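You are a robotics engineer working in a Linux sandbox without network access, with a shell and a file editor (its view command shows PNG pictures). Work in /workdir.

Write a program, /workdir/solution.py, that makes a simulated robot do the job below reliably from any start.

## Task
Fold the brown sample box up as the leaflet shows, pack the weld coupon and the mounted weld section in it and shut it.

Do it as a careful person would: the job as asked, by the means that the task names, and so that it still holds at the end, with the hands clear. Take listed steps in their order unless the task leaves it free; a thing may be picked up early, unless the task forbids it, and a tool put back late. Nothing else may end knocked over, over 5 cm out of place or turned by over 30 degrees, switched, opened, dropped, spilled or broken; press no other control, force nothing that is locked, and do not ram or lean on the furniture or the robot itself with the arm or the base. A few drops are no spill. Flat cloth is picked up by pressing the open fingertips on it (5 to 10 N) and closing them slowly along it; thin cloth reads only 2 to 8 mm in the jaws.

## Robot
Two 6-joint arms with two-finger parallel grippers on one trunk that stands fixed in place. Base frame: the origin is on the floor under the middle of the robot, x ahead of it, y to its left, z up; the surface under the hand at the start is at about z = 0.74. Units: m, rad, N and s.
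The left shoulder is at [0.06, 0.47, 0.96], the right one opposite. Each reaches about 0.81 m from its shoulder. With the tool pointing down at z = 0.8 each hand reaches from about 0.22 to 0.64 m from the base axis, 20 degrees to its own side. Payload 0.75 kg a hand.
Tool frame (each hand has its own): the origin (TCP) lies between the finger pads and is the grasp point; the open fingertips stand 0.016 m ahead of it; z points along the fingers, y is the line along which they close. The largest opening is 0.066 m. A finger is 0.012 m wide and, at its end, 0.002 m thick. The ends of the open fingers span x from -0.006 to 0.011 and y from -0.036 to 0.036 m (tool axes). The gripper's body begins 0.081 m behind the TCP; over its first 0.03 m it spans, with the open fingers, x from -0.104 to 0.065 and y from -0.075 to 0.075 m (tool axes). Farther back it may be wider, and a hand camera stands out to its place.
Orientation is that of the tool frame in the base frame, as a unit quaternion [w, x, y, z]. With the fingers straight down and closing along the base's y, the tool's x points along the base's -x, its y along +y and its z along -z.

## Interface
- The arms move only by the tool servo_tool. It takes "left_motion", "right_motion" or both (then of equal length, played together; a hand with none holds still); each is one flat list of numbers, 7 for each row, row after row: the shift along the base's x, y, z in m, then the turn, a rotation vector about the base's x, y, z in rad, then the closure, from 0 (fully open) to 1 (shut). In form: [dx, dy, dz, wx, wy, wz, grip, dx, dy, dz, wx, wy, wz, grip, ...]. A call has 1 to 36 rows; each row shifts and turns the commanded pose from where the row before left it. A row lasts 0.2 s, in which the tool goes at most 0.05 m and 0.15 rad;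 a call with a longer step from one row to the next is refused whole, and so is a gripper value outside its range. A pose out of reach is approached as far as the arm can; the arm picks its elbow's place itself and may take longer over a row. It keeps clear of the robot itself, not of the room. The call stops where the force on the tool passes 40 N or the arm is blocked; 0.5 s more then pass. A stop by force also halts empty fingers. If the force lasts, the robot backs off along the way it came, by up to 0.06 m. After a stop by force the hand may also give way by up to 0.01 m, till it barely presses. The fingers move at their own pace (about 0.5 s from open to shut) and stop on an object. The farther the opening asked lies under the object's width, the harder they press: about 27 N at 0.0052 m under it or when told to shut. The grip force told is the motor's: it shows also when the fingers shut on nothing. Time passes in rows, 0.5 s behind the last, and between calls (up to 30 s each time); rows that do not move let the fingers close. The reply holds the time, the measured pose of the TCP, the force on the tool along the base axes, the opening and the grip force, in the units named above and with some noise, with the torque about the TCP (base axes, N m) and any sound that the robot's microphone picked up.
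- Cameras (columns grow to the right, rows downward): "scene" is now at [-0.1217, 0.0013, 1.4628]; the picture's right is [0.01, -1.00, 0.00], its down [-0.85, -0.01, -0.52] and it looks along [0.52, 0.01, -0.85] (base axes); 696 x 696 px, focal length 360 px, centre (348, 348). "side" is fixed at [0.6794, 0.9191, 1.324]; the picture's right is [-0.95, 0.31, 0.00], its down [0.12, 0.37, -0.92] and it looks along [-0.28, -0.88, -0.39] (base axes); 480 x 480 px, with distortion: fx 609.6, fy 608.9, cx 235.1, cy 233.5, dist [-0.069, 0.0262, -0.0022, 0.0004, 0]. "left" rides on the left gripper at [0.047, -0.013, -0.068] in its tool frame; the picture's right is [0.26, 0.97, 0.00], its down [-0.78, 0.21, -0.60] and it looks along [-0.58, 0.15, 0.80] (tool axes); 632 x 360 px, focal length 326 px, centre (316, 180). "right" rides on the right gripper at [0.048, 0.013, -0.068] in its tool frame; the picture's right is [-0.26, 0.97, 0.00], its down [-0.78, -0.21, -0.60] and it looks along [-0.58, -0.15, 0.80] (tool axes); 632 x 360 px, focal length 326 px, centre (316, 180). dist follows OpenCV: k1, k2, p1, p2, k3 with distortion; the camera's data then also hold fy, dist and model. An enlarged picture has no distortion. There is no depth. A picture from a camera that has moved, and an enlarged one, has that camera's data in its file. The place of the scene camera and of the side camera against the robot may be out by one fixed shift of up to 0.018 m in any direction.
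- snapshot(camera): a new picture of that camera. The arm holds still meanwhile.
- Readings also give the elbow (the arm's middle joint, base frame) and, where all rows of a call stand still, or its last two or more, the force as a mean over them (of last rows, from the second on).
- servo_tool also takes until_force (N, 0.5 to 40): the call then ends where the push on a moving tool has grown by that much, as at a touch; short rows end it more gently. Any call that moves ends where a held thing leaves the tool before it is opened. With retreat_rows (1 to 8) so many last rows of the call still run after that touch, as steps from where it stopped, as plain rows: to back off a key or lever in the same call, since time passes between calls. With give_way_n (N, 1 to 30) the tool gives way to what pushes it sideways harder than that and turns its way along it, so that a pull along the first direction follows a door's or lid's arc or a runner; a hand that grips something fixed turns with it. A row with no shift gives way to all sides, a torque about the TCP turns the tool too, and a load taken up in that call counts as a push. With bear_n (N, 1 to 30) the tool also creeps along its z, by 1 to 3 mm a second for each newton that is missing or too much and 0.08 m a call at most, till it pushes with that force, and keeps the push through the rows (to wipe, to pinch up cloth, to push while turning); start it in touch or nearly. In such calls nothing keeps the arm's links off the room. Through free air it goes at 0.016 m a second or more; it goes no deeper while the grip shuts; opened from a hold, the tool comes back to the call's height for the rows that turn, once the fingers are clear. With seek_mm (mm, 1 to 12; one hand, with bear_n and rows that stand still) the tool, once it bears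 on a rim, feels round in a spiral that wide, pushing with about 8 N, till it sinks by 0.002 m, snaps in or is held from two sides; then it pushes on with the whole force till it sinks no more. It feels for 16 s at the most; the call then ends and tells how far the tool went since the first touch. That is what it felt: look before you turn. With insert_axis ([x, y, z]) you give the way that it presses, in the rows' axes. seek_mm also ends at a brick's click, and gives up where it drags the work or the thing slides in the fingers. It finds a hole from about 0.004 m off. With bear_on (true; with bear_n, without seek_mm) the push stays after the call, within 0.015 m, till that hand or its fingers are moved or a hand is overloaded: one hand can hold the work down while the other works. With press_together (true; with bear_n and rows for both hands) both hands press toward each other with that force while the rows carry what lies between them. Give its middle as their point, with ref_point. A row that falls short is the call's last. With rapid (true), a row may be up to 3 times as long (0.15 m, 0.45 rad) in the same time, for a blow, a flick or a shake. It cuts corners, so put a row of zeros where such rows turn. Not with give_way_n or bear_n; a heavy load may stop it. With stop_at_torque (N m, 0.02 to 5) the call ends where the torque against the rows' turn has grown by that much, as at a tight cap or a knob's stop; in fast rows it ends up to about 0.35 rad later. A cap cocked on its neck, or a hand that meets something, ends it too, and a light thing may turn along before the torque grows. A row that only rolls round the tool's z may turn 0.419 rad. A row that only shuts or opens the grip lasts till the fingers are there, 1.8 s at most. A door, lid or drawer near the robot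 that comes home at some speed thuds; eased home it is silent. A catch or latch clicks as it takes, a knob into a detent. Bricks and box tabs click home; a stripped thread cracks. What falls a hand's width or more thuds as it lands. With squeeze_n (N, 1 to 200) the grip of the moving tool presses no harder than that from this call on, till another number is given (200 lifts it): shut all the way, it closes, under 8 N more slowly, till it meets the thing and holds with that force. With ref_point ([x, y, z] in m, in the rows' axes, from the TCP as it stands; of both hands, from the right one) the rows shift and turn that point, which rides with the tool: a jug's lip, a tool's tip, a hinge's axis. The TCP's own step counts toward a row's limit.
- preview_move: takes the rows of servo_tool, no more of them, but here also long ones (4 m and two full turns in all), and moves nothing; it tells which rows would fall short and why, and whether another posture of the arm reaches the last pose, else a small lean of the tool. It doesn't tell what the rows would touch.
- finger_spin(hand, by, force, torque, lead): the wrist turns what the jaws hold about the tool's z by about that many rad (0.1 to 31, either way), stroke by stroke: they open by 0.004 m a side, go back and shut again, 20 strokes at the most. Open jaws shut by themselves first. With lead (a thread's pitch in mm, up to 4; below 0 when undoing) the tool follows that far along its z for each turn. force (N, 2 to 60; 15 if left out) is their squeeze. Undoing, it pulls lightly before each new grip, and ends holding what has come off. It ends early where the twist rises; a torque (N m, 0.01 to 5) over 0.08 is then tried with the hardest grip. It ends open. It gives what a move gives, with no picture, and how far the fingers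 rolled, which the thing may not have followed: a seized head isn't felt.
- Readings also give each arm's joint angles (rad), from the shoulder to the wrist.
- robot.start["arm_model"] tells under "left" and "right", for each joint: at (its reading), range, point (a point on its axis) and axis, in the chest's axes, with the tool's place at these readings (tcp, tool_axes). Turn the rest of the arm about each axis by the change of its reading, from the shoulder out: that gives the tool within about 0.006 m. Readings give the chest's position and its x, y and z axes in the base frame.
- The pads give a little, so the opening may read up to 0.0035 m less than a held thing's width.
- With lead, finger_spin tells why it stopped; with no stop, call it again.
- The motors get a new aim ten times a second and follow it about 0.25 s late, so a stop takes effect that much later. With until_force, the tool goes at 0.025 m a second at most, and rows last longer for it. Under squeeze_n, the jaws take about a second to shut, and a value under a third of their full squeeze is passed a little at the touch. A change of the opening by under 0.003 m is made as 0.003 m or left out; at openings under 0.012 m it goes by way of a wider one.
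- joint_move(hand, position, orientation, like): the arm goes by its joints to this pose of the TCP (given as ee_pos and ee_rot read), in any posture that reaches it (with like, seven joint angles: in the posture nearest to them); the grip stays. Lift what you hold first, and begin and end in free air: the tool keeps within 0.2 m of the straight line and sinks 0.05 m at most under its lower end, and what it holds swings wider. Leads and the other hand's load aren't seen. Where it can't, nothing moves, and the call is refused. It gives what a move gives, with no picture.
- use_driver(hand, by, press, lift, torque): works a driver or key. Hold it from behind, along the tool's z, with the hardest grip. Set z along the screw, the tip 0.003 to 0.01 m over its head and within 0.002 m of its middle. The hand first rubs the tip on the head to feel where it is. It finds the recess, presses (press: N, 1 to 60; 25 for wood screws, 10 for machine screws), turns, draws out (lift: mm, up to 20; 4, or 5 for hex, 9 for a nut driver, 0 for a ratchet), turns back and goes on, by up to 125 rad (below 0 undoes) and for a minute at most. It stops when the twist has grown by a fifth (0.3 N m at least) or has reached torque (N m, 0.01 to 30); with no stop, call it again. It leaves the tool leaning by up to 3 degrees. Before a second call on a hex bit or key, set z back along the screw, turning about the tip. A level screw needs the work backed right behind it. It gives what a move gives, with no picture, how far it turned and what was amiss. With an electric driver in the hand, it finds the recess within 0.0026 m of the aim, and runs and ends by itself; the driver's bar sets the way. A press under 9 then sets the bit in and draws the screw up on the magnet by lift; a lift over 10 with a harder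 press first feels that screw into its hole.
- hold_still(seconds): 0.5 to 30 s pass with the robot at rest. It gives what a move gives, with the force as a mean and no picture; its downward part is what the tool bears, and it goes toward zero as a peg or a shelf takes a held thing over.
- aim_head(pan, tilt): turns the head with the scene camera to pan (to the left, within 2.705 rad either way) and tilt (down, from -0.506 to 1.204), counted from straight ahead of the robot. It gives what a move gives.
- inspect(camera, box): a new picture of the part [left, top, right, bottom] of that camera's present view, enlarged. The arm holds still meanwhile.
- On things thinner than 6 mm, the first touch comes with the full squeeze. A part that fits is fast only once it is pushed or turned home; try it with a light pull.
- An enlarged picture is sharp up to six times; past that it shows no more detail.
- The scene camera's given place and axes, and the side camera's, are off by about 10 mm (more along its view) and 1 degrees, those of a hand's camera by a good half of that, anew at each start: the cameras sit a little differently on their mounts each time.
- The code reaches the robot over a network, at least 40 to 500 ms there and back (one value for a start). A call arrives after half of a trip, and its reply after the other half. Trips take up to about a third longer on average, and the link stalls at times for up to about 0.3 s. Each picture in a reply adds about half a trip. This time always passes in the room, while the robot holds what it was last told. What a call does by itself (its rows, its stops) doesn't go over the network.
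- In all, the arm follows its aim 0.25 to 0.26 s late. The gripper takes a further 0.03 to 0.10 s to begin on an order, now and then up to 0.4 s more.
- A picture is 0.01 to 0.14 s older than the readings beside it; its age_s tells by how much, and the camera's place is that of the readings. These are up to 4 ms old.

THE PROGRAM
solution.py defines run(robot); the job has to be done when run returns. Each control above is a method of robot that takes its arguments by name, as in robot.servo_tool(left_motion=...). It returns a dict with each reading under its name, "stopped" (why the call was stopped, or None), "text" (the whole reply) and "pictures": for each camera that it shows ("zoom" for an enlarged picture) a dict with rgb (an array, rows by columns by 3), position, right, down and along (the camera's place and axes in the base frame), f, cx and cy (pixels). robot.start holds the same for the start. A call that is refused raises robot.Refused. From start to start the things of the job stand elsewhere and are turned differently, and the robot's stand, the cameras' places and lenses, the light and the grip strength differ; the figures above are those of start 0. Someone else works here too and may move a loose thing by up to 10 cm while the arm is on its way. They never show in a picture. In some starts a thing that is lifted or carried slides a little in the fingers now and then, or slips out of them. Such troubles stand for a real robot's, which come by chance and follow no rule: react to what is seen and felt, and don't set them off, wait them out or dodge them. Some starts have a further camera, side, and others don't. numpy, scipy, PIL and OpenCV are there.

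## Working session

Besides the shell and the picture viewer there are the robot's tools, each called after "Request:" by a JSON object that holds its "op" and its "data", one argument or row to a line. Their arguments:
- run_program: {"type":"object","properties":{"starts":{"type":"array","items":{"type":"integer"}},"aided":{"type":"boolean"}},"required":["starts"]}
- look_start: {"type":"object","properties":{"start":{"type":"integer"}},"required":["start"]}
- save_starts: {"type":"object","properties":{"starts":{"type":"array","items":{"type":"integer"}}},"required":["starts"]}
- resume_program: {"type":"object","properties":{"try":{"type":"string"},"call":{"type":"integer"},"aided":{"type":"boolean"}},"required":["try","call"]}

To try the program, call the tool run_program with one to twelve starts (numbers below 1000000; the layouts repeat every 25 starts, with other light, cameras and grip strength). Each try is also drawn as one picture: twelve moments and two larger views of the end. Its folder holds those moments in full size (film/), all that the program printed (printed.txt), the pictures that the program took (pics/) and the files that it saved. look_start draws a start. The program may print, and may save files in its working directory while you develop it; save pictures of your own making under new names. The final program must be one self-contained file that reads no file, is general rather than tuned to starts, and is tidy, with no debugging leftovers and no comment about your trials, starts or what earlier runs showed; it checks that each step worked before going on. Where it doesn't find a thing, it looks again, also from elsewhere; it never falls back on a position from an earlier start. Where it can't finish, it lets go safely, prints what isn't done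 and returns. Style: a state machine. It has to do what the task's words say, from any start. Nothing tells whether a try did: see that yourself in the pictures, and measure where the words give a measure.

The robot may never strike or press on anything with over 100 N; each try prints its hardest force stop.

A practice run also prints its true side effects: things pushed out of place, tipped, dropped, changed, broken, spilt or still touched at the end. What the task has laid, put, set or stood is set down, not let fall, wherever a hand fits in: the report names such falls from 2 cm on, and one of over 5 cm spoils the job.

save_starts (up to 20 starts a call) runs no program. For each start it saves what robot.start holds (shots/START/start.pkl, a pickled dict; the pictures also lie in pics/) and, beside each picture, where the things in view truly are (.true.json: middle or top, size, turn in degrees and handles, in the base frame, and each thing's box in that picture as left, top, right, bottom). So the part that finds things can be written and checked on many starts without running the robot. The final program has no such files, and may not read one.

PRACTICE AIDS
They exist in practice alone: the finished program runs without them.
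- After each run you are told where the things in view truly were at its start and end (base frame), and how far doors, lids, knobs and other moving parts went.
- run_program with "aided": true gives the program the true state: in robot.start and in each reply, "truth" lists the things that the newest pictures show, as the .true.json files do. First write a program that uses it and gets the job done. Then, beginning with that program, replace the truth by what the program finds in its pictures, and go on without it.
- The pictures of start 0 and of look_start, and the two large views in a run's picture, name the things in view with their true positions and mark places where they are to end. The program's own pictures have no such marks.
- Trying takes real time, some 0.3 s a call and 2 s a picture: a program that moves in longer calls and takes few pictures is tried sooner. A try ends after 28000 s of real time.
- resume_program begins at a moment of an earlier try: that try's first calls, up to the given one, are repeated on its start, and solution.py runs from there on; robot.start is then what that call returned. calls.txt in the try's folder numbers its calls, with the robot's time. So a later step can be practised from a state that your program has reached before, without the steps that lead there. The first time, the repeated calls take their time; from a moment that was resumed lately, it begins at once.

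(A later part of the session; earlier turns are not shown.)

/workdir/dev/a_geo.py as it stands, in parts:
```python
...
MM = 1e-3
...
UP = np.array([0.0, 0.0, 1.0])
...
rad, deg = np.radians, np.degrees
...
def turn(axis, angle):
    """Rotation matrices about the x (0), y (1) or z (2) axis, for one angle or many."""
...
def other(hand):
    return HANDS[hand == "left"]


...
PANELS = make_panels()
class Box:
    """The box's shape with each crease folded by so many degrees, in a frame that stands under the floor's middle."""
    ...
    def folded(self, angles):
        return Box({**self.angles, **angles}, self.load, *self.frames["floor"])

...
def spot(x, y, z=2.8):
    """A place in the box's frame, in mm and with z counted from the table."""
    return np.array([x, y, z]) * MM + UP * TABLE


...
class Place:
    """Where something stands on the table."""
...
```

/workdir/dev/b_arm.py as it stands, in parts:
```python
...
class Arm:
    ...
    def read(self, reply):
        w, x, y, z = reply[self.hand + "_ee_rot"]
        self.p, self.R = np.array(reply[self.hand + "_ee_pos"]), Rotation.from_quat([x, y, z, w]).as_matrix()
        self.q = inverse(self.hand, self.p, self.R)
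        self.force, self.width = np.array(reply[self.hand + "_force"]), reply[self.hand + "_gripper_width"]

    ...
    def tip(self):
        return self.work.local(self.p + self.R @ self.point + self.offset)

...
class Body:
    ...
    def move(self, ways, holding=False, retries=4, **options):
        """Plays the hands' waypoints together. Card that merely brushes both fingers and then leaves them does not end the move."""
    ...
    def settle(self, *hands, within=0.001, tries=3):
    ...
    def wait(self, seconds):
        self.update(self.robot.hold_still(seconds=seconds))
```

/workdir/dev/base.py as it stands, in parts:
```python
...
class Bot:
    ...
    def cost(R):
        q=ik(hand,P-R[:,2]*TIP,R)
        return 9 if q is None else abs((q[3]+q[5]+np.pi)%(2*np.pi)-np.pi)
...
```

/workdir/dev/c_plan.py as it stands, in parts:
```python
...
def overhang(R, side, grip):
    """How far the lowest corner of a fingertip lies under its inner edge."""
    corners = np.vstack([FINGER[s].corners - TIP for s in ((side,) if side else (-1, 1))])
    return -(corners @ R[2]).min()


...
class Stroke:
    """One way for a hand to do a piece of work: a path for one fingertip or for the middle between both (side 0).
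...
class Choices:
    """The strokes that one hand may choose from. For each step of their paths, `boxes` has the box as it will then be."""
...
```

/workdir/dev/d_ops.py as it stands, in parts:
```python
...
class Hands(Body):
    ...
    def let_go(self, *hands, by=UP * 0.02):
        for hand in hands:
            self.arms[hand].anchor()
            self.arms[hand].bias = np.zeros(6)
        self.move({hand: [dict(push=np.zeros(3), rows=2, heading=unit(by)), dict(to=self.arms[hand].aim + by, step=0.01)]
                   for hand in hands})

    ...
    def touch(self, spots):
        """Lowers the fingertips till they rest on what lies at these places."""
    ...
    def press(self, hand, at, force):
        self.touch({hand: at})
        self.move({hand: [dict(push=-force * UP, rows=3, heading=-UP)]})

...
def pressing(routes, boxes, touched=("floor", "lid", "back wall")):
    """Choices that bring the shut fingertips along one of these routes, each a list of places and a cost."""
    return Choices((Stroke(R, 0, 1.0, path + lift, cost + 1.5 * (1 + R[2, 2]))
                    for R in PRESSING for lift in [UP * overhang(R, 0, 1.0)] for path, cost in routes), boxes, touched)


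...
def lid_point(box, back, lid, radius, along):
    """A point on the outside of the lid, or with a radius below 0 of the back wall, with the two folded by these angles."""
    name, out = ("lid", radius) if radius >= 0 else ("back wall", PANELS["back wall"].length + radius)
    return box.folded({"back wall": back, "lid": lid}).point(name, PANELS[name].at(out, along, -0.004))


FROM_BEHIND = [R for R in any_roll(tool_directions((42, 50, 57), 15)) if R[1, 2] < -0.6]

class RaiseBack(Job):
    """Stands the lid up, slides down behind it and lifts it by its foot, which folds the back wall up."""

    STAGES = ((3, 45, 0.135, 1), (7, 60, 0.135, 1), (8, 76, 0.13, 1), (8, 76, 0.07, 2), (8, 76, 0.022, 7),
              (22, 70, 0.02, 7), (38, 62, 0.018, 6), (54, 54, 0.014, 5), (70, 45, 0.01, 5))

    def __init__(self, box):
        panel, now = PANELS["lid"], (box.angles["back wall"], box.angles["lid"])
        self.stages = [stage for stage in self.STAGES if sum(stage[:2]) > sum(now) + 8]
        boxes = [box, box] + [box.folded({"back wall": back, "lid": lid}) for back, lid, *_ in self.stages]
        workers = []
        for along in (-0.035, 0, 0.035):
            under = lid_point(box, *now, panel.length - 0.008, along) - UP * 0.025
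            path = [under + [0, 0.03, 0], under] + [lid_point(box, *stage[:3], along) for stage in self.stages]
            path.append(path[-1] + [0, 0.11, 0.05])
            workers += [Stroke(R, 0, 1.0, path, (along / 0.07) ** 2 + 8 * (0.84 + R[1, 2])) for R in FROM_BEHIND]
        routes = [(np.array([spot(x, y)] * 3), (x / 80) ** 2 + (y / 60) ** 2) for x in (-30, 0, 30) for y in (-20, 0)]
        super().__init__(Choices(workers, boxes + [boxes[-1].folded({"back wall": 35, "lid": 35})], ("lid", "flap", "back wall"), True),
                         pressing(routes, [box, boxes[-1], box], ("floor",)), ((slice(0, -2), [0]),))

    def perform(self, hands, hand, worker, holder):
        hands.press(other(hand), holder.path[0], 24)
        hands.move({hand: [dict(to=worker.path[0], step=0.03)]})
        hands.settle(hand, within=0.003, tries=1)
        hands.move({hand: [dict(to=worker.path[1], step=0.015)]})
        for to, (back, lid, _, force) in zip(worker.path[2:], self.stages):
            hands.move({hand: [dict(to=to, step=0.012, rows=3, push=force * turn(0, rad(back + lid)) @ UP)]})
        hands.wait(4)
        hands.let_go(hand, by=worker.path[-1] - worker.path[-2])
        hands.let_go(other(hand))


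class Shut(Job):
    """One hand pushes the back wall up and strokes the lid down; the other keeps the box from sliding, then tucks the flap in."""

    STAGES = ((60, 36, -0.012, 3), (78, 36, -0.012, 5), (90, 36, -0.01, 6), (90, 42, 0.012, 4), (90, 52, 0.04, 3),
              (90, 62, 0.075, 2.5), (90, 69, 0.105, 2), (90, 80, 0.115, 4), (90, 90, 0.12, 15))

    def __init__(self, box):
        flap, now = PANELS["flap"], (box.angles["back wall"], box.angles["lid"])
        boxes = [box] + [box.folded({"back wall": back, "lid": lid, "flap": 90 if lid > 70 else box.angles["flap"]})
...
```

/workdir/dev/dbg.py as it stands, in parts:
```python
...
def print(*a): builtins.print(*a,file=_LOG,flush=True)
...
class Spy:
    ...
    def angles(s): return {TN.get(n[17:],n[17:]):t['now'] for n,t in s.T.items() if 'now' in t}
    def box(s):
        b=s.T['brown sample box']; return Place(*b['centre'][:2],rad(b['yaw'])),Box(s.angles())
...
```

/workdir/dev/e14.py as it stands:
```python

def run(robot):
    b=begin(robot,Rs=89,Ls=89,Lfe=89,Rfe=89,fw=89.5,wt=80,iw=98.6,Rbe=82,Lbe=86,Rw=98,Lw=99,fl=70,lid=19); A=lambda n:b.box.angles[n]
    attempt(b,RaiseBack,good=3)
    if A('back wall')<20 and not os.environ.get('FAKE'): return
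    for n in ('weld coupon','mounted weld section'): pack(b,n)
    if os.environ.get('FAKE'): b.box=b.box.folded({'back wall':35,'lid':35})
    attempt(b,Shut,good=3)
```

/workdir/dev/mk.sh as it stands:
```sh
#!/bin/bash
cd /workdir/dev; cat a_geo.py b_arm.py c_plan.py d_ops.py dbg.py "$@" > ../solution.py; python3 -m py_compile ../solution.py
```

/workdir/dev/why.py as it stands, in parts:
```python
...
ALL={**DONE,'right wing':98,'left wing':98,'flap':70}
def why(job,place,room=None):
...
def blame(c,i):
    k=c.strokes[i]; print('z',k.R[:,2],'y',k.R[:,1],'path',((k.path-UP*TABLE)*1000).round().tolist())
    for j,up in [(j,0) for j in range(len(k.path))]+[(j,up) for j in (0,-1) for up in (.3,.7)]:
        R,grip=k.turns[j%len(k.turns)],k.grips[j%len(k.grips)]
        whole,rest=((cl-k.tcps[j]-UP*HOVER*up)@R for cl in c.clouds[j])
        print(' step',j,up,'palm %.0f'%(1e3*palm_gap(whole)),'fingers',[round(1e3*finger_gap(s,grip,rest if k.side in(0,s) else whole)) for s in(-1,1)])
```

```bash
cd /workdir; cat dev/b_arm.py dev/c_plan.py
```

```text
# ---------------------------------------------------------------- driving the soft arms

STIFFNESS = np.array([65.0, 250.0, 200.0, 60.0, 100.0, 8.0])
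SAG = np.array([0.0, 2.07, 1.8, 10.5, 3.5, 0.0]) * 1e-3
STICTION = np.array([1.5, 4.7, 6.3, 2.5, 2.4, 1.9]) * 1e-3
LOAD_STICTION = np.array([0.0, 0.96, 0.0, 0.0, 0.0, 0.0]) * 1e-3


def weight_torque(hand, q):
    _, R, axes, places = forward(hand, q)
    elbow, wrist = places[2], places[3]
    links = ((0.3 * SHOULDER[hand] + 0.7 * elbow, 0.9, 2), ((elbow + wrist) / 2, 1.2, 3), (wrist + R[:, 2] * 0.09, 0.9, 6))
    return sum(np.sum(axes * np.cross(centre - places, -UP * 9.81 * mass), 1) * (np.arange(6) < joints)
               for centre, mass, joints in links)


def joint_steps(corners):
    return np.vstack([np.linspace(a, b, int(np.abs((b - a) / [0.06, 0.07, 0.1, 0.13, 0.13, 0.13]).max()) + 2)[1:]
                      for a, b in zip(corners, corners[1:])])


class Trouble(Exception):
    """A move that cannot be made, or did not go as it should."""


class Arm:
    """One arm. Goals are for a point on the tool, in the work's frame; the command leads them by what friction and load take."""

    def __init__(self, hand, reply):
        self.hand, self.point, self.work, self.offset = hand, TIP, Place(), np.zeros(3)
        self.read(reply)
        self.grip = float(np.clip(1 - self.width / OPENING, 0, 1))
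        self.restart()

    def read(self, reply):
        w, x, y, z = reply[self.hand + "_ee_rot"]
        self.p, self.R = np.array(reply[self.hand + "_ee_pos"]), Rotation.from_quat([x, y, z, w]).as_matrix()
        self.q = inverse(self.hand, self.p, self.R)
        self.force, self.width = np.array(reply[self.hand + "_force"]), reply[self.hand + "_gripper_width"]

    def restart(self):
        """Reckons anew what the arm is commanded to, from where it rests and what it bears."""
        self.goal, self.push, self.lag, self.bias = (self.p, self.R), np.zeros(3), np.zeros(6), np.zeros(6)
        self.command = self.command_for(self.q, -UP * max(0, self.force[2] - 3))

    def command_for(self, q, push):
        p, R = self.goal
        weight = weight_torque(self.hand, q)
        lead = ((STICTION + LOAD_STICTION * abs(weight)) * self.lag - SAG * weight
                + jacobian(self.hand, q, p + R @ self.point)[:3].T @ push / STIFFNESS)
        lead = self.bias + jacobian(self.hand, q, p) @ lead
        return p + lead[:3], rot(lead[3:]) @ R

    @property
    def tip(self):
        return self.work.local(self.p + self.R @ self.point + self.offset)

    @property
    def aim(self):
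        return self.work.local(self.goal[0] + self.goal[1] @ self.point + self.offset)

    @property
    def error(self):
        return self.tip - self.aim

    def register(self):
        """In free air, takes what is left of the error as a mistake about the pose that the robot was commanded to."""
        self.command = (self.command[0] + self.p - self.goal[0], self.command[1] @ self.goal[1].T @ self.R)
        self.goal = (self.p, self.R)

    def anchor(self, mask=np.eye(3)):
        """Takes the place where the tool has been stopped as its goal."""
        self.goal = (self.goal[0] + self.work.R @ mask @ self.error, self.goal[1])

    def correct(self, gain=0.9, mask=np.eye(3)):
        twist = rotvec(self.goal[1] @ self.R.T) * gain
        self.bias = self.bias + np.r_[-gain * self.work.R @ mask @ self.error - np.cross(twist, self.R @ self.point), twist]

    def joint_way(self, goals, grip):
        """Waypoints that carry the arm through these joint angles, along straight lines in joint space."""
        poses = [forward(self.hand, q)[:2] for q in joint_steps([inverse(self.hand, *self.goal), *goals])]
        return [dict(to=self.work.local(p + R @ self.point + self.offset), R=self.work.R.T @ R, grip=grip, step=0.05)
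                for p, R in poses]

    def rows(self, way):
        """Rows for a list of waypoints (to, R, grip, push, and step or rows to pace them), each with its waypoint's number and the state after it."""
        rows = []
        q = inverse(self.hand, *self.goal)
        for number, w in enumerate(way):
            R, push, grip = self.goal[1], self.push, self.grip
            start = self.goal[0] + R @ self.point
            shift = self.work.R @ (w["to"] - self.aim) if "to" in w else np.zeros(3)
            swing = rotvec(self.work.R @ w["R"] @ R.T) if "R" in w else np.zeros(3)
            n = int(max(w.get("rows", 1), np.ceil(np.linalg.norm(shift) / w.get("step", 0.04) - 1e-6),
                        np.ceil(np.linalg.norm(swing) / 0.13 - 1e-6)))
            for k in np.arange(1, n + 1) / n:
                tip, Rk = start + shift * k, rot(swing * k) @ R
                self.goal = (tip - Rk @ self.point, Rk)
                self.push = push + (w.get("push", push) - push) * k
                self.grip = grip + (w.get("grip", grip) - grip) * k
                before, q = q, inverse(self.hand, *self.goal)
                self.lag = np.clip(self.lag + (q - before) / 0.003, -1, 1)
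                if "heading" in w:
                    motion = np.linalg.pinv(jacobian(self.hand, q, tip), 0.01) @ np.r_[self.work.R @ w["heading"], 0, 0, 0]
                    self.lag = np.clip(motion * 2, -1, 1)
                command = self.command_for(q, self.work.R @ self.push)
                d, r = command[0] - self.command[0], rotvec(command[1] @ self.command[1].T)
                parts = int(max(1, np.ceil(np.linalg.norm(d) / 0.0495), np.ceil(np.linalg.norm(r) / 0.149)))
                self.command = command
                rows += [([*d / parts, *r / parts, np.clip(self.grip, 0, 1)], number, (self.goal, self.push, self.grip))] * parts
        return rows


class Body:
    """Both arms, and the calls that move them."""

    def __init__(self, robot):
        self.robot = robot
        self.arms = {hand: Arm(hand, robot.start) for hand in HANDS}
        self.sounds = ""

    def move(self, ways, holding=False, retries=4, **options):
        """Plays the hands' waypoints together. Card that merely brushes both fingers and then leaves them does not end the move."""
        rows = {hand: self.arms[hand].rows(way) for hand, way in ways.items()}
        count = max(map(len, rows.values())) + 1
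        for r in rows.values():
            r += [([0.0] * 6 + r[-1][0][6:], *r[-1][1:])] * (count - len(r))
        for first in range(0, count, 36):
            reply = self.robot.servo_tool(**{hand + "_motion": [float(x) for row in r[first:first + 36] for x in row[0]]
                                             for hand, r in rows.items()}, **options)
            self.update(reply, ways)
            if not reply["stopped"]:
                continue
            row, rest = re.search(r"row (\d+).*the held thing left", reply["stopped"]), {}
            for hand, arm in self.arms.items():
                last, bias = dict(to=arm.aim, R=arm.work.R.T @ arm.goal[1], grip=arm.grip, push=arm.push), arm.bias
                arm.restart()
                if row and retries and not holding:
                    arm.bias, rest[hand] = bias, [last]
                    if hand in ways:
                        _, number, (arm.goal, arm.push, arm.grip) = rows[hand][min(first + int(row[1]), count) - 1]
                        rest[hand] = ways[hand][number:] + [last]
            if not rest:
                raise Trouble(reply["stopped"])
            return self.move(rest, holding, retries - 1, **options)

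    def update(self, reply, hands=()):
        for arm in self.arms.values():
            arm.read(reply)
        self.sounds += reply["text"]

    def settle(self, *hands, within=0.001, tries=3):
        for _ in range(tries):
            astray = [hand for hand in hands if np.linalg.norm(self.arms[hand].error) > within]
            if not astray:
                return
            for hand in astray:
                self.arms[hand].correct()
            self.move({hand: [{}] for hand in astray})

    def wait(self, seconds):
        self.update(self.robot.hold_still(seconds=seconds))


# ---------------------------------------------------------------- choosing how to hold the hands

HOVER, WORST = 0.10, 8.0
HOME = {hand: inverse(hand, np.array([0.27, s * 0.42, 1.03]), frame(-UP, np.array([s * 0.2, 1.0, 0.0])))
        for hand, s in (("left", 1), ("right", -1))}


def tool_directions(tilts, step=15):
    return np.array([[np.sin(t) * np.cos(a), np.sin(t) * np.sin(a), -np.cos(t)]
                     for t in rad(tilts) for a in rad(np.arange(0, 360 if t else 1, step))])


AROUND = np.array([[np.cos(e) * np.cos(a), np.cos(e) * np.sin(a), np.sin(e)]
                   for e in rad(np.arange(-48, 49, 12)) for a in rad(np.arange(0, 360, 12))])


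def any_roll(directions, step=30):
    return np.array([frame(z, np.array([0.0, 1.0, 0.0])) @ turn(2, a)
                     for z in directions for a in rad(np.arange(0, 360, step))])


def overhang(R, side, grip):
    """How far the lowest corner of a fingertip lies under its inner edge."""
    corners = np.vstack([FINGER[s].corners - TIP for s in ((side,) if side else (-1, 1))])
    return -(corners @ R[2]).min()


def crowding(gap, wanted):
    return np.where(gap < 0, np.inf, 4 * np.maximum(0, 1 - gap / wanted) ** 2)


def forearm(hand, q):
    return np.linspace(*forward(hand, q)[3][2:4], 6)


class Room:
    """The table's edges, each an outward normal and an offset, and the things that stand around."""

    def __init__(self, edges=((0, 0, -1),), things=()):
        self.edges, self.things = np.array(edges, float), [PLATFORM, *things]

    def inside(self, points):
        """How far these points lie within the table's edges."""
        return -(points[..., :2] @ self.edges[:, :2].T + self.edges[:, 2]).max(-1)

    def gap(self, points):
        return min(thing.distance(points).min() for thing in self.things)


class Stroke:
    """One way for a hand to do a piece of work: a path for one fingertip or for the middle between both (side 0).

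    The orientation and the grip are given once, or for each step of the path.
    """

    def __init__(self, R, side, grip, path, cost=0.0, **details):
        self.turns, self.grips = np.reshape(R, (-1, 3, 3)), np.atleast_1d(grip)
        self.R, self.side, self.grip, self.path, self.cost = self.turns[0], side, self.grips[0], np.array(path), cost
        self.point = fingertip(side, self.grip)
        self.tcps = self.path - (self.turns @ np.array([fingertip(side, g) for g in self.grips])[..., None])[..., 0]
        self.__dict__.update(details)


class Choices:
    """The strokes that one hand may choose from. For each step of their paths, `boxes` has the box as it will then be."""

    def __init__(self, strokes, boxes, touched, brushing=False):
        self.strokes = list(strokes)
        self.paths = np.array([k.path for k in self.strokes])
        steps = np.r_[np.arange(len(boxes)), 0, -1]
        self.tcps = np.array([k.tcps[steps] for k in self.strokes])
        self.tcps[:, -2:] += UP * HOVER
        self.R, self.grips = np.array([k.turns for k in self.strokes]), self.strokes[0].grips
        if self.R.shape[1] > 1 or len(self.grips) > 1:
            self.R, self.grips = self.R[:, steps % self.R.shape[1]], self.grips[steps % len(self.grips)]
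        self.corners = (np.array([hand_corners(g) for g in self.grips]) @ np.swapaxes(self.R, -1, -2)).astype(np.float32)
        low = (self.corners[:, :, :len(PALM_CORNERS), 2].min(2) + self.tcps[..., 2]).min(1) - TABLE
        self.cost = np.array([k.cost for k in self.strokes]) + crowding(low - 0.004, 0.02)
        self.clouds = [(box.cloud(), box.cloud([n for n in PANELS if n not in touched])) for box in boxes]
        if brushing:
            self.clouds[1:-1] = [(rest, rest) for _, rest in self.clouds[1:-1]]
        self.checked = np.zeros(len(self.strokes), bool)

    def extent(self, directions, steps, which=slice(None)):
        """How far the hand reaches in each direction during these steps."""
        directions = directions.T.astype(np.float32)
        return ((self.corners[which] @ directions).max(2) + self.tcps[which].astype(np.float32) @ directions)[:, steps].max(1)

    def check_box(self, i):
        """Adds the cost of coming near the box, on the way down, at work and on the way up, and returns it."""
        k, palm, finger = self.strokes[i], np.inf, np.inf
        for j, up in [(j, 0) for j in range(len(k.path))] + [(j, up) for j in (0, -1) for up in (0.3, 0.7)]:
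            R, grip = k.turns[j % len(k.turns)], k.grips[j % len(k.grips)]
            whole, rest = ((cloud - k.tcps[j] - UP * HOVER * up) @ R for cloud in self.clouds[j])
            whole, rest = (cloud[(abs(cloud - [-0.02, 0, -0.07]) < [0.11, 0.1, 0.1]).all(1)] for cloud in (whole, rest))
            palm = min(palm, palm_gap(whole))
            finger = min(finger, *(finger_gap(side, grip, rest if k.side in (0, side) else whole) for side in (-1, 1)))
        extra = crowding(palm - 0.003, 0.02) + crowding(finger - 0.002, 0.008)
        self.cost[i] += extra
        self.checked[i] = True
        return extra

    def costs(self, hand, places, room):
        """The cost of each stroke with the box at each of these places in turn, and the joint angles along it."""
        cost = self.cost.copy()
        tcps = np.stack([place.world(self.tcps) for place in places], 1)
        R = np.array([place.R for place in places])[:, None] @ self.R[:, None]
        wrists = tcps - R[..., 2] * HAND_LENGTH - SHOULDER[hand]
        cost[np.sum(wrists * wrists, -1).max((1, 2)) > (UPPER_ARM + FOREARM) ** 2] = np.inf
        near = cost < WORST
        q = np.zeros(tcps.shape[:3] + (6,))
        q[near] = inverse(hand, tcps[near], R[near])
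        strains = strain(q[near]).max(1)
        cost[near] += np.maximum(strains[:, :-2].max(1), 0.3 * strains[:, -2:].max(1))
        chain = q[:, :, np.r_[-2, np.arange(q.shape[2] - 2), -1]]
        for axis in (1, 2):
            cost[abs(np.diff(chain, axis=axis)).max((1, 2, 3), initial=0) > 1.3] = np.inf
        near, gap = cost < WORST, np.inf
        paths = self.paths[near]
        for place in places:
            gap = np.minimum(gap, np.where(paths[..., 2] < TABLE + 0.012, room.inside(place.world(paths)) - 0.01, 1).min(1))
            for thing in room.things:
                directions, extent = thing.facing(place.p + UP * (TABLE + 0.1))
                apart = place.p @ directions.T - extent - self.extent(-directions @ place.R, slice(None), near)
                gap = np.minimum(gap, apart.max(1))
        cost[near] += crowding(gap - 0.006, 0.025)
        return cost, q


class Plan:
    def __init__(self, cost=np.inf, hand=None, worker=None, holder=None):
        self.cost, self.hand, self.worker, self.holder = cost, hand, worker, holder
        self.strokes = {hand: worker, other(hand): holder} if holder else {hand: worker}


class Job:
    """A piece of work for a working hand and a holding hand, planned in the box's frame.

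    Each of the phases names the steps of the worker's and of the holder's path that take place at the same time.
    """

    def __init__(self, workers, holders=None, phases=((slice(None), slice(None)),)):
        self.workers, self.holders = workers, holders
        gaps = np.full((len(workers.strokes), 1), np.inf)
        for steps, held in phases if holders else ():
            reach = holders.extent(-AROUND, held)
            gaps = np.minimum(gaps, [-(reach + row).min(1) for row in workers.extent(AROUND, steps)])
        self.together = crowding(gaps - 0.008, 0.025).astype(np.float32)
        cloud = np.vstack([whole for choices in (workers, holders) if choices for whole, _ in choices.clouds])
        self.sweep = cloud[np.unique((cloud / 0.012).round(), axis=0, return_index=True)[1]]

    def standing(self, room, place):
        """The cost of the box itself standing here."""
        return crowding(room.gap(place.world(self.sweep)) - 0.002, 0.012) + crowding(room.inside(place.p) - 0.03, 0.05)

    def plan(self, room, *places, limit=WORST):
        """The best pair of strokes; the cost is infinite where there is none under the limit."""
        best, standing = Plan(), max(self.standing(room, place) for place in places)
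        for hand in HANDS if standing < limit else ():
            work, joints = self.workers.costs(hand, places, room)
            work += standing
            if work.min() >= limit:
                continue
            hold, held = np.zeros(1), np.broadcast_to(HOME[other(hand)], (1, 1, 3, 6))
            if self.holders:
                hold, held = self.holders.costs(other(hand), places, room)
            rows, columns = np.flatnonzero(work < limit - hold.min()), np.flatnonzero(hold < limit - work.min())
            total = self.together[np.ix_(rows, columns)] + work[rows, None] + hold[columns]
            while total.size and total.min() < limit:
                row, column = np.unravel_index(total.argmin(), total.shape)
                i, j = rows[row], columns[column]
                if not self.workers.checked[i]:
                    total[row] += self.workers.check_box(i)
                elif self.holders and not self.holders.checked[j]:
                    total[:, column] += self.holders.check_box(j)
                elif arms_clear({hand: joints[i], other(hand): held[j]}, room):
                    limit = total[row, column]
                    best = Plan(limit, hand, self.workers.strokes[i], self.holders and self.holders.strokes[j])
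                else:
                    total[row, column] = np.inf
        return best

    def best_place(self, room, choices):
        """Of these places, each with a cost of its own, the one where the job goes best even if the box ends up a little off."""
        best = (WORST, None)
        for place, extra in sorted(choices, key=lambda choice: choice[1]):
            if extra >= best[0]:
                break
            cost = self.plan(room, place, limit=best[0] - extra).cost
            for shift in ((0.01, 0, 0.04), (-0.01, 0, -0.04), (0, 0.012, -0.04), (0, -0.012, 0.04)):
                if cost + extra < best[0]:
                    off = Place(*(np.r_[place.p[:2], place.yaw] + shift))
                    cost = max(cost, self.plan(room, off, limit=best[0] - extra).cost)
            if cost + extra < best[0]:
                best = (cost + extra, place)
        return best


def arms_clear(joints, room):
    """Whether the forearms keep off each other and off the things around."""
    left, right = (np.vstack([forearm(hand, q) for q in joints[hand][[0, -1], [0, -3]]]) for hand in HANDS)
    return np.linalg.norm(left[:, None] - right, axis=-1).min() > 0.11 and room.gap(np.vstack([left, right])) > 0.05
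```

```bash
cd /workdir; cat dev/dbg.py; sed -n 283,296p dev/d_ops.py; cat dev/e13.py
```

```text
import builtins, pickle, time
_LOG=open('out.txt','w')
def print(*a): builtins.print(*a,file=_LOG,flush=True)
np.set_printoptions(precision=3,suppress=True,linewidth=200)
TN={'lid flap':'flap','right lid wing':'right wing','left lid wing':'left wing'}
SHORT={'right side':'Rs','left side':'Ls','right front ear':'Rfe','left front ear':'Lfe','right back ear':'Rbe','left back ear':'Lbe','front wall':'fw','wall top':'wt','inner wall':'iw','back wall':'bw','lid':'lid','right wing':'Rw','left wing':'Lw','flap':'fl'}
class Spy:
    """wraps robot: logs calls, keeps the latest truth"""
    def __init__(s,robot):
        s.r=robot; s.start=robot.start; s.Refused=robot.Refused; s.T={}; s.n=0; s.shown={}; s.tag=''; s.quiet=False; s.ref=None; s._sc=None; s.note('start',{},robot.start)
    def note(s,name,k,r):
        for t in r.get('truth',[]): s.T[t['name']]=t
        d={a:b for a,b in r.items() if a!='pictures'}; d['call']=name; d['tag']=s.tag
        d['pics']={c:{a:b for a,b in p.items() if a!='rgb'} for c,p in r.get('pictures',{}).items()}
        with open('log.pkl','ab') as f: pickle.dump(d,f)
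        s.last=r
    def __getattr__(s,name):
        def call(**k):
            r=getattr(s.r,name)(**k); s.n+=1; s.note(name,k,r); return r
        return call
    def angles(s): return {TN.get(n[17:],n[17:]):t['now'] for n,t in s.T.items() if 'now' in t}
    def box(s):
        b=s.T['brown sample box']; return Place(*b['centre'][:2],rad(b['yaw'])),Box(s.angles())
    def items(s):
        return {n:Item(n,Place(*t['centre'][:2],rad(t['yaw'])),t['size'],'section' in n,t['centre'][2]-t['size'][2]/2) for n,t in s.T.items() if n in ('weld coupon','mounted weld section')}
    def things(s):
        out={}
        for n in ('weld coupon','mounted weld section','sample box leaflet'):
            if n in s.T:
                t=s.T[n]; P=Place(*t['centre'][:2],rad(t['yaw'])); h=np.array(t['size'])/2
                out[n]=Solid([P.world(np.array([a*h[0],b*h[1],t['centre'][2]+c*h[2]])) for a in(-1,1) for b in(-1,1) for c in(-1,1)],1)
        return out
    def news(s,key='look'):
        b=s.T.get('brown sample box')
        if not b: return ''
        d={SHORT[k]:v for k,v in s.angles().items()}; d['box']=(*np.round(np.array(b['centre'][:2])*1000).astype(int).tolist(),b['yaw'],b['tilt'])
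        old=s.shown.setdefault(key,{}); out={k:v for k,v in d.items() if (v!=old.get(k) if k=='box' else abs(v-old.get(k,0))>0.9)}
        old.update(out); return ' '.join(f'{k}={v}' for k,v in out.items()).replace(', ',',')
def _ints(v): return '['+' '.join(str(int(round(x))) for x in v)+']'
_update=Body.update
def _logged(self,reply,hands=()):
    _update(self,reply,hands); s=self.robot
    if not isinstance(s,Spy): return
    extra=[l for l in reply['text'].split('\n') if not l.startswith(('left_','right_','left joints','right joints','chest','head','time_s','stops so far'))]
    import inspect
    fr=[f.function for f in inspect.stack(0)[2:5] if f.function not in ('move','run','<module>')]
    print(s.n,'/'.join(fr[:1]),' | '.join(f"{h[0]}{_ints((A.tip-UP*TABLE)*1000)} e{_ints(A.error*1000)} F{_ints(A.force@A.work.R)}"+(f' w{A.width*1000:.0f}' if 0.002<A.width<0.064 else '') for h in hands for A in [self.arms[h]]),s.news('step'),' '.join(extra)[:160])
Body.update=_logged
def proj(c,P):
    d=np.asarray(P,float)-c['position']; z=d@c['along']
    return np.stack([c['cx']+c['f']*(d@c['right'])/z,c['cy']+c.get('fy',c['f'])*(d@c['down'])/z],-1)
def zoom_at(robot,cam,P,size):
    c=robot.start['pictures'][cam] if cam=='side' or not hasattr(robot,'_sc') or not isinstance(robot._sc,dict) else robot._sc
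    u=proj(c,P); h=size/2*c['f']/((np.asarray(P)-c['position'])@c['along']); H,W=c['rgb'].shape[:2]; h=min(h,H/2-1)
    u=np.clip(u,[h,h],[W-h,H-h])
    return robot.inspect(camera=cam,box=[int(x) for x in (u[0]-h,u[1]-h,u[0]+h,u[1]+h)])
def desc(hand,k,place):
    z=k.R[:,2]; return f"{hand[0]} dir{deg(np.arctan2(z[1],z[0])):.0f} tilt{deg(np.arccos(-z[2])):.0f} q{_ints(deg(inverse(hand,place.world(k.tcps[0]),place.R@k.R)))}"
def pl(P): return f"({P.p[0]*1000:.0f},{P.p[1]*1000:.0f},{deg(P.yaw)%360:.0f})"
import os
if os.environ.get('FAKE'): Hands.meet_edge=lambda s,*a: None
def leaflet(a,b):
    a,b=np.array([*a,TABLE]),np.array([*b,TABLE]); n=unit(np.cross(UP,b-a))
    return Solid([p+n*d+UP*h for p in (a,b) for d,h in ((0,0),(0.08,0.265),(0.193,0),(0.1,0.265))],1)
def room10(things=()): return Room([(-1,0,0.255),(0,1,-0.59)],[leaflet((0.645,0.235),(0.68,-0.19)),*things])
        hands.press(helper, holder.path[2], 26)

        def waypoint(angle, load):
            normal = rad(max(angle, 85 - worker.lean))
            force = load * CREASE * self.panel.width / self.radius
            return dict(to=self.place(angle, worker.along) + level, push=force * (UP * np.cos(normal) - out * np.sin(normal)), rows=2)

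        hands.sweep(hand, waypoint, np.linspace(0, self.top, 8), self.hold, self.top * 0.45)
        hands.let_go(hand, by=out * 0.02)
        hands.let_go(helper, by=holder.path[0] - holder.path[2] + UP * 0.01 if self.on_lid else UP * 0.02)


class FoldEar(Job):
    """Pinches the ear of a standing side and turns it round its crease, into the box."""
def run(robot):
    b=begin(robot,Rs=82,Ls=88,Lfe=89,Rfe=89,Lbe=-21,fw=43); A=lambda n:b.box.angles[n]
    if A('lid')<12: attempt(b,RaiseLid)
    if A('lid')<12: return
    for n in ('right side','left side'):
        if A(n)<70: attempt(b,FoldOver,n,146)
        if A(n)<70: return
    for n in ('right front ear','left front ear'):
        if A(n)<70: attempt(b,FoldEar,n,160)
        if A(n)<70: return
    if A('front wall')<30: attempt(b,FoldOver,'front wall',88,3)
    if A('front wall')<30: return
    attempt(b,RollFront)
    if A('inner wall')<80 or A('wall top')<80: return
    for n in ('right back ear','left back ear'):
        if A(n)<70: attempt(b,FoldEar,n,160)
        if A(n)<70: return
```

```bash
cd /workdir/dev; python - <<'EOF'
s=open('d_ops.py').read()
a=s.index('class RaiseBack'); b=s.index('class Shut')
new='''class RaiseBack(Job):
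    """Stands the lid up, goes down behind it and lifts the back wall by its edge."""

    LID, BACK = ((3, 45), (7, 58), (8, 68)), (8, 20, 35, 50, 65, 78, 90)

    def __init__(self, box):
        now = (box.angles["back wall"], box.angles["lid"])
        stages = [stage for stage in self.LID if sum(stage) > sum(now) + 8]
        shapes = [now, now, *stages, (8, 68), (8, 72), *((back, np.clip(84 - back, 25, 90)) for back in self.BACK), (40, 38)]
        boxes = [box.folded({"back wall": back, "lid": lid}) for back, lid in shapes]
        workers = []
        for along in (-0.035, 0, 0.035):
            under = lid_point(box, *now, PANELS["lid"].length - 0.008, along) - UP * 0.025
            arc = [lid_point(box, back, 0, -np.interp(back, (35, 78), (0.003, 0.012)), along) for back in self.BACK]
            foot = spot(arc[0][0] / MM, 150, 0)
            for R in FROM_BEHIND:
                low = foot + UP * overhang(R, 0, 1.0)
                path = [under + [0, 0.03, 0], under, *(lid_point(box, *stage, 0.135, along) for stage in stages),
                        low + [0, 0.008, 0.06], low, low - [0, 0.024, 0], *arc[1:], low + [0, 0.05, 0.07]]
                workers.append(Stroke(R, 0, 1.0, path, (along / 0.07) ** 2 + 8 * (0.84 + R[1, 2])))
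        routes = [(np.array([spot(x, y)] * 3), (x / 80) ** 2 + (y / 60) ** 2) for x in (-30, 0, 30) for y in (-20, 0)]
        super().__init__(Choices(workers, boxes, ("lid", "flap", "back wall", "right back ear", "left back ear"), True),
                         pressing(routes, [box, boxes[-2], box], ("floor",)), ((slice(0, -2), [0]),))

    def perform(self, hands, hand, worker, holder):
        helper, path, count = other(hand), worker.path, len(self.BACK)
        hands.press(helper, holder.path[0], 26)
        hands.move({hand: [dict(to=path[0], step=0.03)]})
        hands.settle(hand, within=0.003, tries=1)
        hands.move({hand: [dict(to=to, step=0.015) for to in path[1:-count - 2]]})
        hands.touch({hand: path[-count - 2]})
        level = UP * (hands.arms[hand].tip[2] - path[-count - 2][2] + 0.001)
        hands.move({hand: [dict(to=path[-count - 2] + level, heading=UP), dict(to=path[-count - 1] + level, step=0.006)]})
        for to, back in zip(path[-count - 1:-1], self.BACK):
            radial, tangential = np.interp(back, (20, 65), (10, 0)), np.interp(back, (8, 20), (2, 6))
            push = turn(0, rad(back)) @ [0, -radial, tangential]
            hands.move({hand: [dict(to=to + level, rows=3, push=push)], helper: [dict(push=-26 * UP - 0.4 * push * [0, 1, 0], rows=3)]})
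        hands.settle(hand, within=0.002, tries=1)
        hands.wait(8)
        hands.move({hand: [dict(to=path[-4] + level, push=np.zeros(3), rows=4)], helper: [dict(push=-20 * UP, rows=4)]})
        hands.let_go(hand, by=path[-1] - path[-4])
        hands.let_go(helper)


'''
open('d_ops.py','w').write(s[:a]+new+s[b:])
EOF
cat fk.sh; ./mk.sh x_common.py e14.py; ./fk.sh 0.415 0.120 166 2>&1 | grep -v "touch\|travel\|home" | cut -c1-200 | head -50
```

```text
#!/bin/bash
# fk.sh x y yaw name=angle ... : dry run
cd /workdir/dev; OMP_NUM_THREADS=1 OPENBLAS_NUM_THREADS=1 python3 fake.py 10 "$@" 2>&1 | tail -8; grep -v '^[0-9]' /tmp/fake/out.txt | grep -v look | head -${N:-8} | cut -c1-170
    ~~~~~~~^^^^^^^^^^^^^^^
  File "/workdir/solution.py", line 1308, in attempt
    if P and c<plan.cost-0.3*k and k<3: drag(b,P); continue
                                        ~~~~^^^^^
  File "/workdir/solution.py", line 1300, in drag
    print('NO DRAG'); raise Trouble("no drag")
                      ^^^^^^^^^^^^^^^^^^^^^^^^
<run_path>.Trouble: no drag
  here inf best 8.0 None 2s
NO WAY RaiseBack ()
NO PACK weld coupon
  do 3 Transfer mounted weld section 0.2 l dir0 tilt0 q[-18 54 61 0 65 -69] |
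  here inf best 1.4 (440,0,175) 5s
NO DRAG
```

```bash
cd /workdir/dev; cat why.py; cat /tmp/w.py; cat fake.py
```

```text
"""why.py: helpers to see why a job has no plan"""
import os,sys; os.makedirs('/tmp/fake',exist_ok=True); os.chdir('/tmp/fake'); sys.path.insert(0,'/workdir')
from solution import *
import builtins; print=builtins.print
DONE={'right side':89,'left side':89,'right front ear':89,'left front ear':89,'front wall':89.5,'wall top':80,'inner wall':99,'right back ear':82,'left back ear':86,'lid':19}
ALL={**DONE,'right wing':98,'left wing':98,'flap':70}
def why(job,place,room=None):
    room=room or room10(); print('standing',job.standing(room,place))
    for nm,c in (('workers',job.workers),('holders',job.holders)):
        if not c: continue
        a=c.cost.copy()
        for i in range(len(c.strokes)):
            if not c.checked[i] and a[i]<8: c.check_box(i)
        print(nm,len(a),'own',(a<8).sum(),'box',(c.cost<8).sum(),f'{c.cost.min():.1f}',*[f"{h} {(k<8).sum()} {k.min():.1f}" for h in HANDS for k in [c.costs(h,[place],room)[0]]])
    if job.holders: T=job.together+job.workers.cost[:,None]+job.holders.cost; print('together',(T<8).sum(),T.min())
    print('plan',job.plan(room,place).cost)
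def blame(c,i):
    k=c.strokes[i]; print('z',k.R[:,2],'y',k.R[:,1],'path',((k.path-UP*TABLE)*1000).round().tolist())
    for j,up in [(j,0) for j in range(len(k.path))]+[(j,up) for j in (0,-1) for up in (.3,.7)]:
        R,grip=k.turns[j%len(k.turns)],k.grips[j%len(k.grips)]
        whole,rest=((cl-k.tcps[j]-UP*HOVER*up)@R for cl in c.clouds[j])
        print(' step',j,up,'palm %.0f'%(1e3*palm_gap(whole)),'fingers',[round(1e3*finger_gap(s,grip,rest if k.side in(0,s) else whole)) for s in(-1,1)])
import sys; sys.path.insert(0,'/workdir/dev')
from why import *
P=Place(.415,.12,rad(166))
why(RaiseBack(Box(ALL)),P); why(Shut(Box({**ALL,'back wall':35,'lid':28})),P)
"""kinematic stand-in that only catches Python errors: fake.py [start]"""
import sys,os,json,glob,pickle,runpy,numpy as np
from scipy.spatial.transform import Rotation as Rot
os.environ['FAKE']='1'
st=int(sys.argv[1]) if len(sys.argv)>1 else 10
class Fake:
    class Refused(Exception): pass
    def __init__(s):
        s.start=pickle.load(open(f'/workdir/shots/{st}/start.pkl','rb'))
        d=json.load(open(f'/workdir/shots/{st}/pics/000_scene.true.json')); s.start['truth']=d if isinstance(d,list) else d['things']
        if len(sys.argv)>4:
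            for t in s.start['truth']:
                if t['name']=='brown sample box': t['centre'][:2]=map(float,sys.argv[2:4]); t['yaw']=float(sys.argv[4])
                for a in sys.argv[5:]:
                    if t['name'].endswith(a.split('=')[0].replace('_',' ')): t['now']=float(a.split('=')[1])
        s.s=dict(s.start); s.s['text']=''; s.s['stopped']=None
        s.P={h:np.array(s.s[h+'_ee_pos']) for h in('left','right')}; s.R={h:Rot.from_quat(np.roll(s.s[h+'_ee_rot'],-1)) for h in s.P}
    def servo_tool(s,**k):
        for h in s.P:
            if h+'_motion' not in k: continue
            M=np.array(k[h+'_motion']).reshape(-1,7); assert len(M)<=36 and np.isfinite(M).all()
            assert np.linalg.norm(M[:,:3],axis=1).max()<=.05 and np.linalg.norm(M[:,3:6],axis=1).max()<=.15 and 0<=M[:,6].min() and M[:,6].max()<=1
            for r in M: s.P[h]=s.P[h]+r[:3]; s.R[h]=Rot.from_rotvec(r[3:6])*s.R[h]
            p=s.P[h].copy(); w=0.033*(1-M[-1,6]); low=min(s.R[h].apply([0,y,0.016])[2] for y in(w,-w)); p[2]=max(p[2],0.742-low)
            s.s[h+'_ee_pos']=p.tolist(); s.s[h+'_ee_rot']=np.roll(s.R[h].as_quat(),1).tolist(); s.s[h+'_gripper_width']=2*w
        return dict(s.s)
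    def inspect(s,**k): return {**s.s,'pictures':{'zoom':s.start['pictures']['scene']}}
    def __getattr__(s,n): return lambda **k: dict(s.s)
os.makedirs('/tmp/fake',exist_ok=True); os.chdir('/tmp/fake')
for f in glob.glob('*'): os.remove(f)
runpy.run_path('/workdir/solution.py')['run'](Fake())
```

```bash
cd /workdir/dev; cat > /tmp/w.py <<'EOF'
import sys; sys.path.insert(0,'/workdir/dev')
from why import *
P=Place(.415,.12,rad(166))
J=RaiseBack(Box(ALL)); c=J.workers; a=c.cost.copy()
why(J,P)
for i in np.argsort(a)[:2]: print(a[i],c.cost[i]); blame(c,i)
EOF
python /tmp/w.py
```

```text
standing 0.0
workers 468 own 153 box 111 1.4 left 0 inf right 59 1.8
holders 2664 own 2664 box 82 0.5 left 66 0.5 right 0 inf
together 6840 1.8479364920902852
plan 2.227390146712736
1.3727537653244042 1.3727537653244042
z [-0.    -0.669 -0.743] y [-0.     0.743 -0.669] path [[0.0, 298.0, 20.0], [0.0, 268.0, 20.0], [0.0, 223.0, 102.0], [0.0, 190.0, 128.0], [0.0, 166.0, 138.0], [0.0, 158.0, 61.0], [0.0, 150.0, 1.0], [0.0, 126.0, 1.0], [0.0, 125.0, 13.0], [0.0, 121.0, 24.0], [0.0, 112.0, 31.0], [0.0, 102.0, 35.0], [0.0, 93.0, 36.0], [0.0, 86.0, 38.0], [0.0, 200.0, 71.0]]
 step 0 0 palm 44 fingers [72, 76]
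 step 1 0 palm 55 fingers [64, 67]
 step 2 0 palm 71 fingers [74, 74]
 step 3 0 palm 73 fingers [75, 75]
 step 4 0 palm 74 fingers [76, 76]
 step 5 0 palm 24 fingers [57, 64]
 step 6 0 palm 32 fingers [57, 49]
 step 7 0 palm 23 fingers [40, 32]
 step 8 0 palm 23 fingers [38, 38]
 step 9 0 palm 24 fingers [43, 43]
 step 10 0 palm 24 fingers [42, 42]
 step 11 0 palm 25 fingers [38, 38]
 step 12 0 palm 38 fingers [33, 33]
 step 13 0 palm 47 fingers [30, 30]
 step 14 0 palm 48 fingers [76, 87]
 step 0 0.3 palm 67 fingers [77, 78]
 step 0 0.7 palm 96 fingers [86, 86]
 step -1 0.3 palm 61 fingers [72, 85]
 step -1 0.7 palm 85 fingers [81, 81]
1.3727537653244042 1.3727537653244042
z [-0.    -0.669 -0.743] y [ 0.    -0.743  0.669] path [[0.0, 298.0, 20.0], [0.0, 268.0, 20.0], [0.0, 223.0, 102.0], [0.0, 190.0, 128.0], [0.0, 166.0, 138.0], [0.0, 158.0, 61.0], [0.0, 150.0, 1.0], [0.0, 126.0, 1.0], [0.0, 125.0, 13.0], [0.0, 121.0, 24.0], [0.0, 112.0, 31.0], [0.0, 102.0, 35.0], [0.0, 93.0, 36.0], [0.0, 86.0, 38.0], [0.0, 200.0, 71.0]]
 step 0 0 palm 44 fingers [76, 72]
 step 1 0 palm 55 fingers [67, 64]
 step 2 0 palm 71 fingers [74, 74]
 step 3 0 palm 73 fingers [75, 75]
 step 4 0 palm 74 fingers [76, 76]
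 step 5 0 palm 23 fingers [64, 57]
 step 6 0 palm 32 fingers [49, 57]
 step 7 0 palm 23 fingers [32, 40]
 step 8 0 palm 23 fingers [38, 38]
 step 9 0 palm 23 fingers [43, 43]
 step 10 0 palm 23 fingers [42, 42]
 step 11 0 palm 25 fingers [38, 38]
 step 12 0 palm 38 fingers [33, 33]
 step 13 0 palm 48 fingers [30, 30]
 step 14 0 palm 48 fingers [87, 76]
 step 0 0.3 palm 67 fingers [78, 77]
 step 0 0.7 palm 96 fingers [86, 86]
 step -1 0.3 palm 61 fingers [85, 72]
 step -1 0.7 palm 85 fingers [81, 81]
```

Request:
{"op": "resume_program", "data": {
  "try": "035_start10",
  "call": 462,
  "aided": true
}}

```text
start 10: the program ran to its end; ended at 1089 s after 17 calls; force stops 1, the hardest at 40 N; side effects: none; picture: runs/038_start10/film.png
truly, at the start (base frame, m): brown sample box middle [0.433, -0.084, 0.741], turned 180.0 degrees; weld coupon middle [0.434, 0.28, 0.749], turned 43.0 degrees; brown sample box inside top [0.433, -0.085, 0.743], turned 180.0 degrees; mounted weld section middle [0.581, 0.296, 0.749], turned -99.0 degrees; brown sample box right side middle [0.317, -0.084, 0.741], turned to 0.0 degrees (shut 90.0, open 0.0); brown sample box right back ear middle [0.318, -0.189, 0.741], turned to 0.0 degrees (shut 90.0, open 0.0); brown sample box right front ear middle [0.318, 0.024, 0.741], turned to -0.0 degrees (shut 90.0, open 0.0); brown sample box back wall middle [0.433, -0.19, 0.741], turned to -0.0 degrees (shut 90.0, open 0.0); brown sample box front wall middle [0.433, 0.022, 0.741], turned to -0.0 degrees (shut 90.0, open 0.0); brown sample box wall top middle [0.433, 0.049, 0.741], turned to -0.0 degrees (shut 90.0, open 0.0); brown sample box inner wall middle [0.433, 0.076, 0.741], turned to 0.0 degrees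 (shut 90.0, open 0.0); brown sample box right lid wing middle [0.328, -0.293, 0.741], turned to 0.0 degrees (shut 90.0, open 0.0); brown sample box left side middle [0.549, -0.084, 0.741], turned to 0.0 degrees (shut 90.0, open 0.0); brown sample box lid middle [0.433, -0.29, 0.741], turned to 0.0 degrees (shut 90.0, open 0.0); brown sample box left back ear middle [0.549, -0.189, 0.741], turned to 0.0 degrees (shut 90.0, open 0.0); brown sample box left front ear middle [0.549, 0.024, 0.741], turned to -0.0 degrees (shut 90.0, open 0.0)
truly, at the end (base frame, m): brown sample box middle [0.423, 0.153, 0.742], turned 168.0 degrees; weld coupon middle [0.435, 0.282, 0.749], turned 42.0 degrees; brown sample box inside top [0.423, 0.151, 0.744], turned 168.0 degrees; mounted weld section middle [0.581, 0.296, 0.749], turned -99.0 degrees; brown sample box wall top middle [0.44, 0.23, 0.79], turned to 80.4 degrees (shut 90.0, open 0.0); brown sample box front wall middle [0.441, 0.233, 0.766], turned to 89.5 degrees (shut 90.0, open 0.0); brown sample box right side middle [0.334, 0.173, 0.766], turned to 88.7 degrees (shut 90.0, open 0.0); brown sample box inner wall middle [0.439, 0.226, 0.767], turned to 98.6 degrees (shut 90.0, open 0.0); brown sample box lid flap middle [0.367, -0.105, 0.829], turned to 72.7 degrees (shut 90.0, open 0.0); brown sample box right back ear middle [0.342, 0.087, 0.767], turned to 81.7 degrees (shut 90.0, open 0.0)
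truly, parts that move: brown sample box right side turns from 90 (shut) to 0 (open) degrees: 0 at the start, 0 to 88.7 on the way, 88.7 at the end; brown sample box right back ear turns from 90 (shut) to 0 (open) degrees: 0 at the start, 0 to 81.8 on the way, 81.7 at the end; brown sample box right front ear turns from 90 (shut) to 0 (open) degrees: -0 at the start, -0 to -0 on the way, -0 at the end; brown sample box back wall turns from 90 (shut) to 0 (open) degrees: -0 at the start, -2 to 7.8 on the way, 2.9 at the end; brown sample box front wall turns from 90 (shut) to 0 (open) degrees: -0 at the start, -0 to 89.5 on the way, 89.5 at the end; brown sample box wall top turns from 90 (shut) to 0 (open) degrees: -0 at the start, -0 to 80.4 on the way, 80.4 at the end; brown sample box inner wall turns from 90 (shut) to 0 (open) degrees: 0 at the start, 0 to 98.6 on the way, 98.6 at the end; brown sample box right lid wing turns from 90 (shut) to 0 (open) degrees: 0 at the start, 0 to 98 on the way, 98 at the end
```

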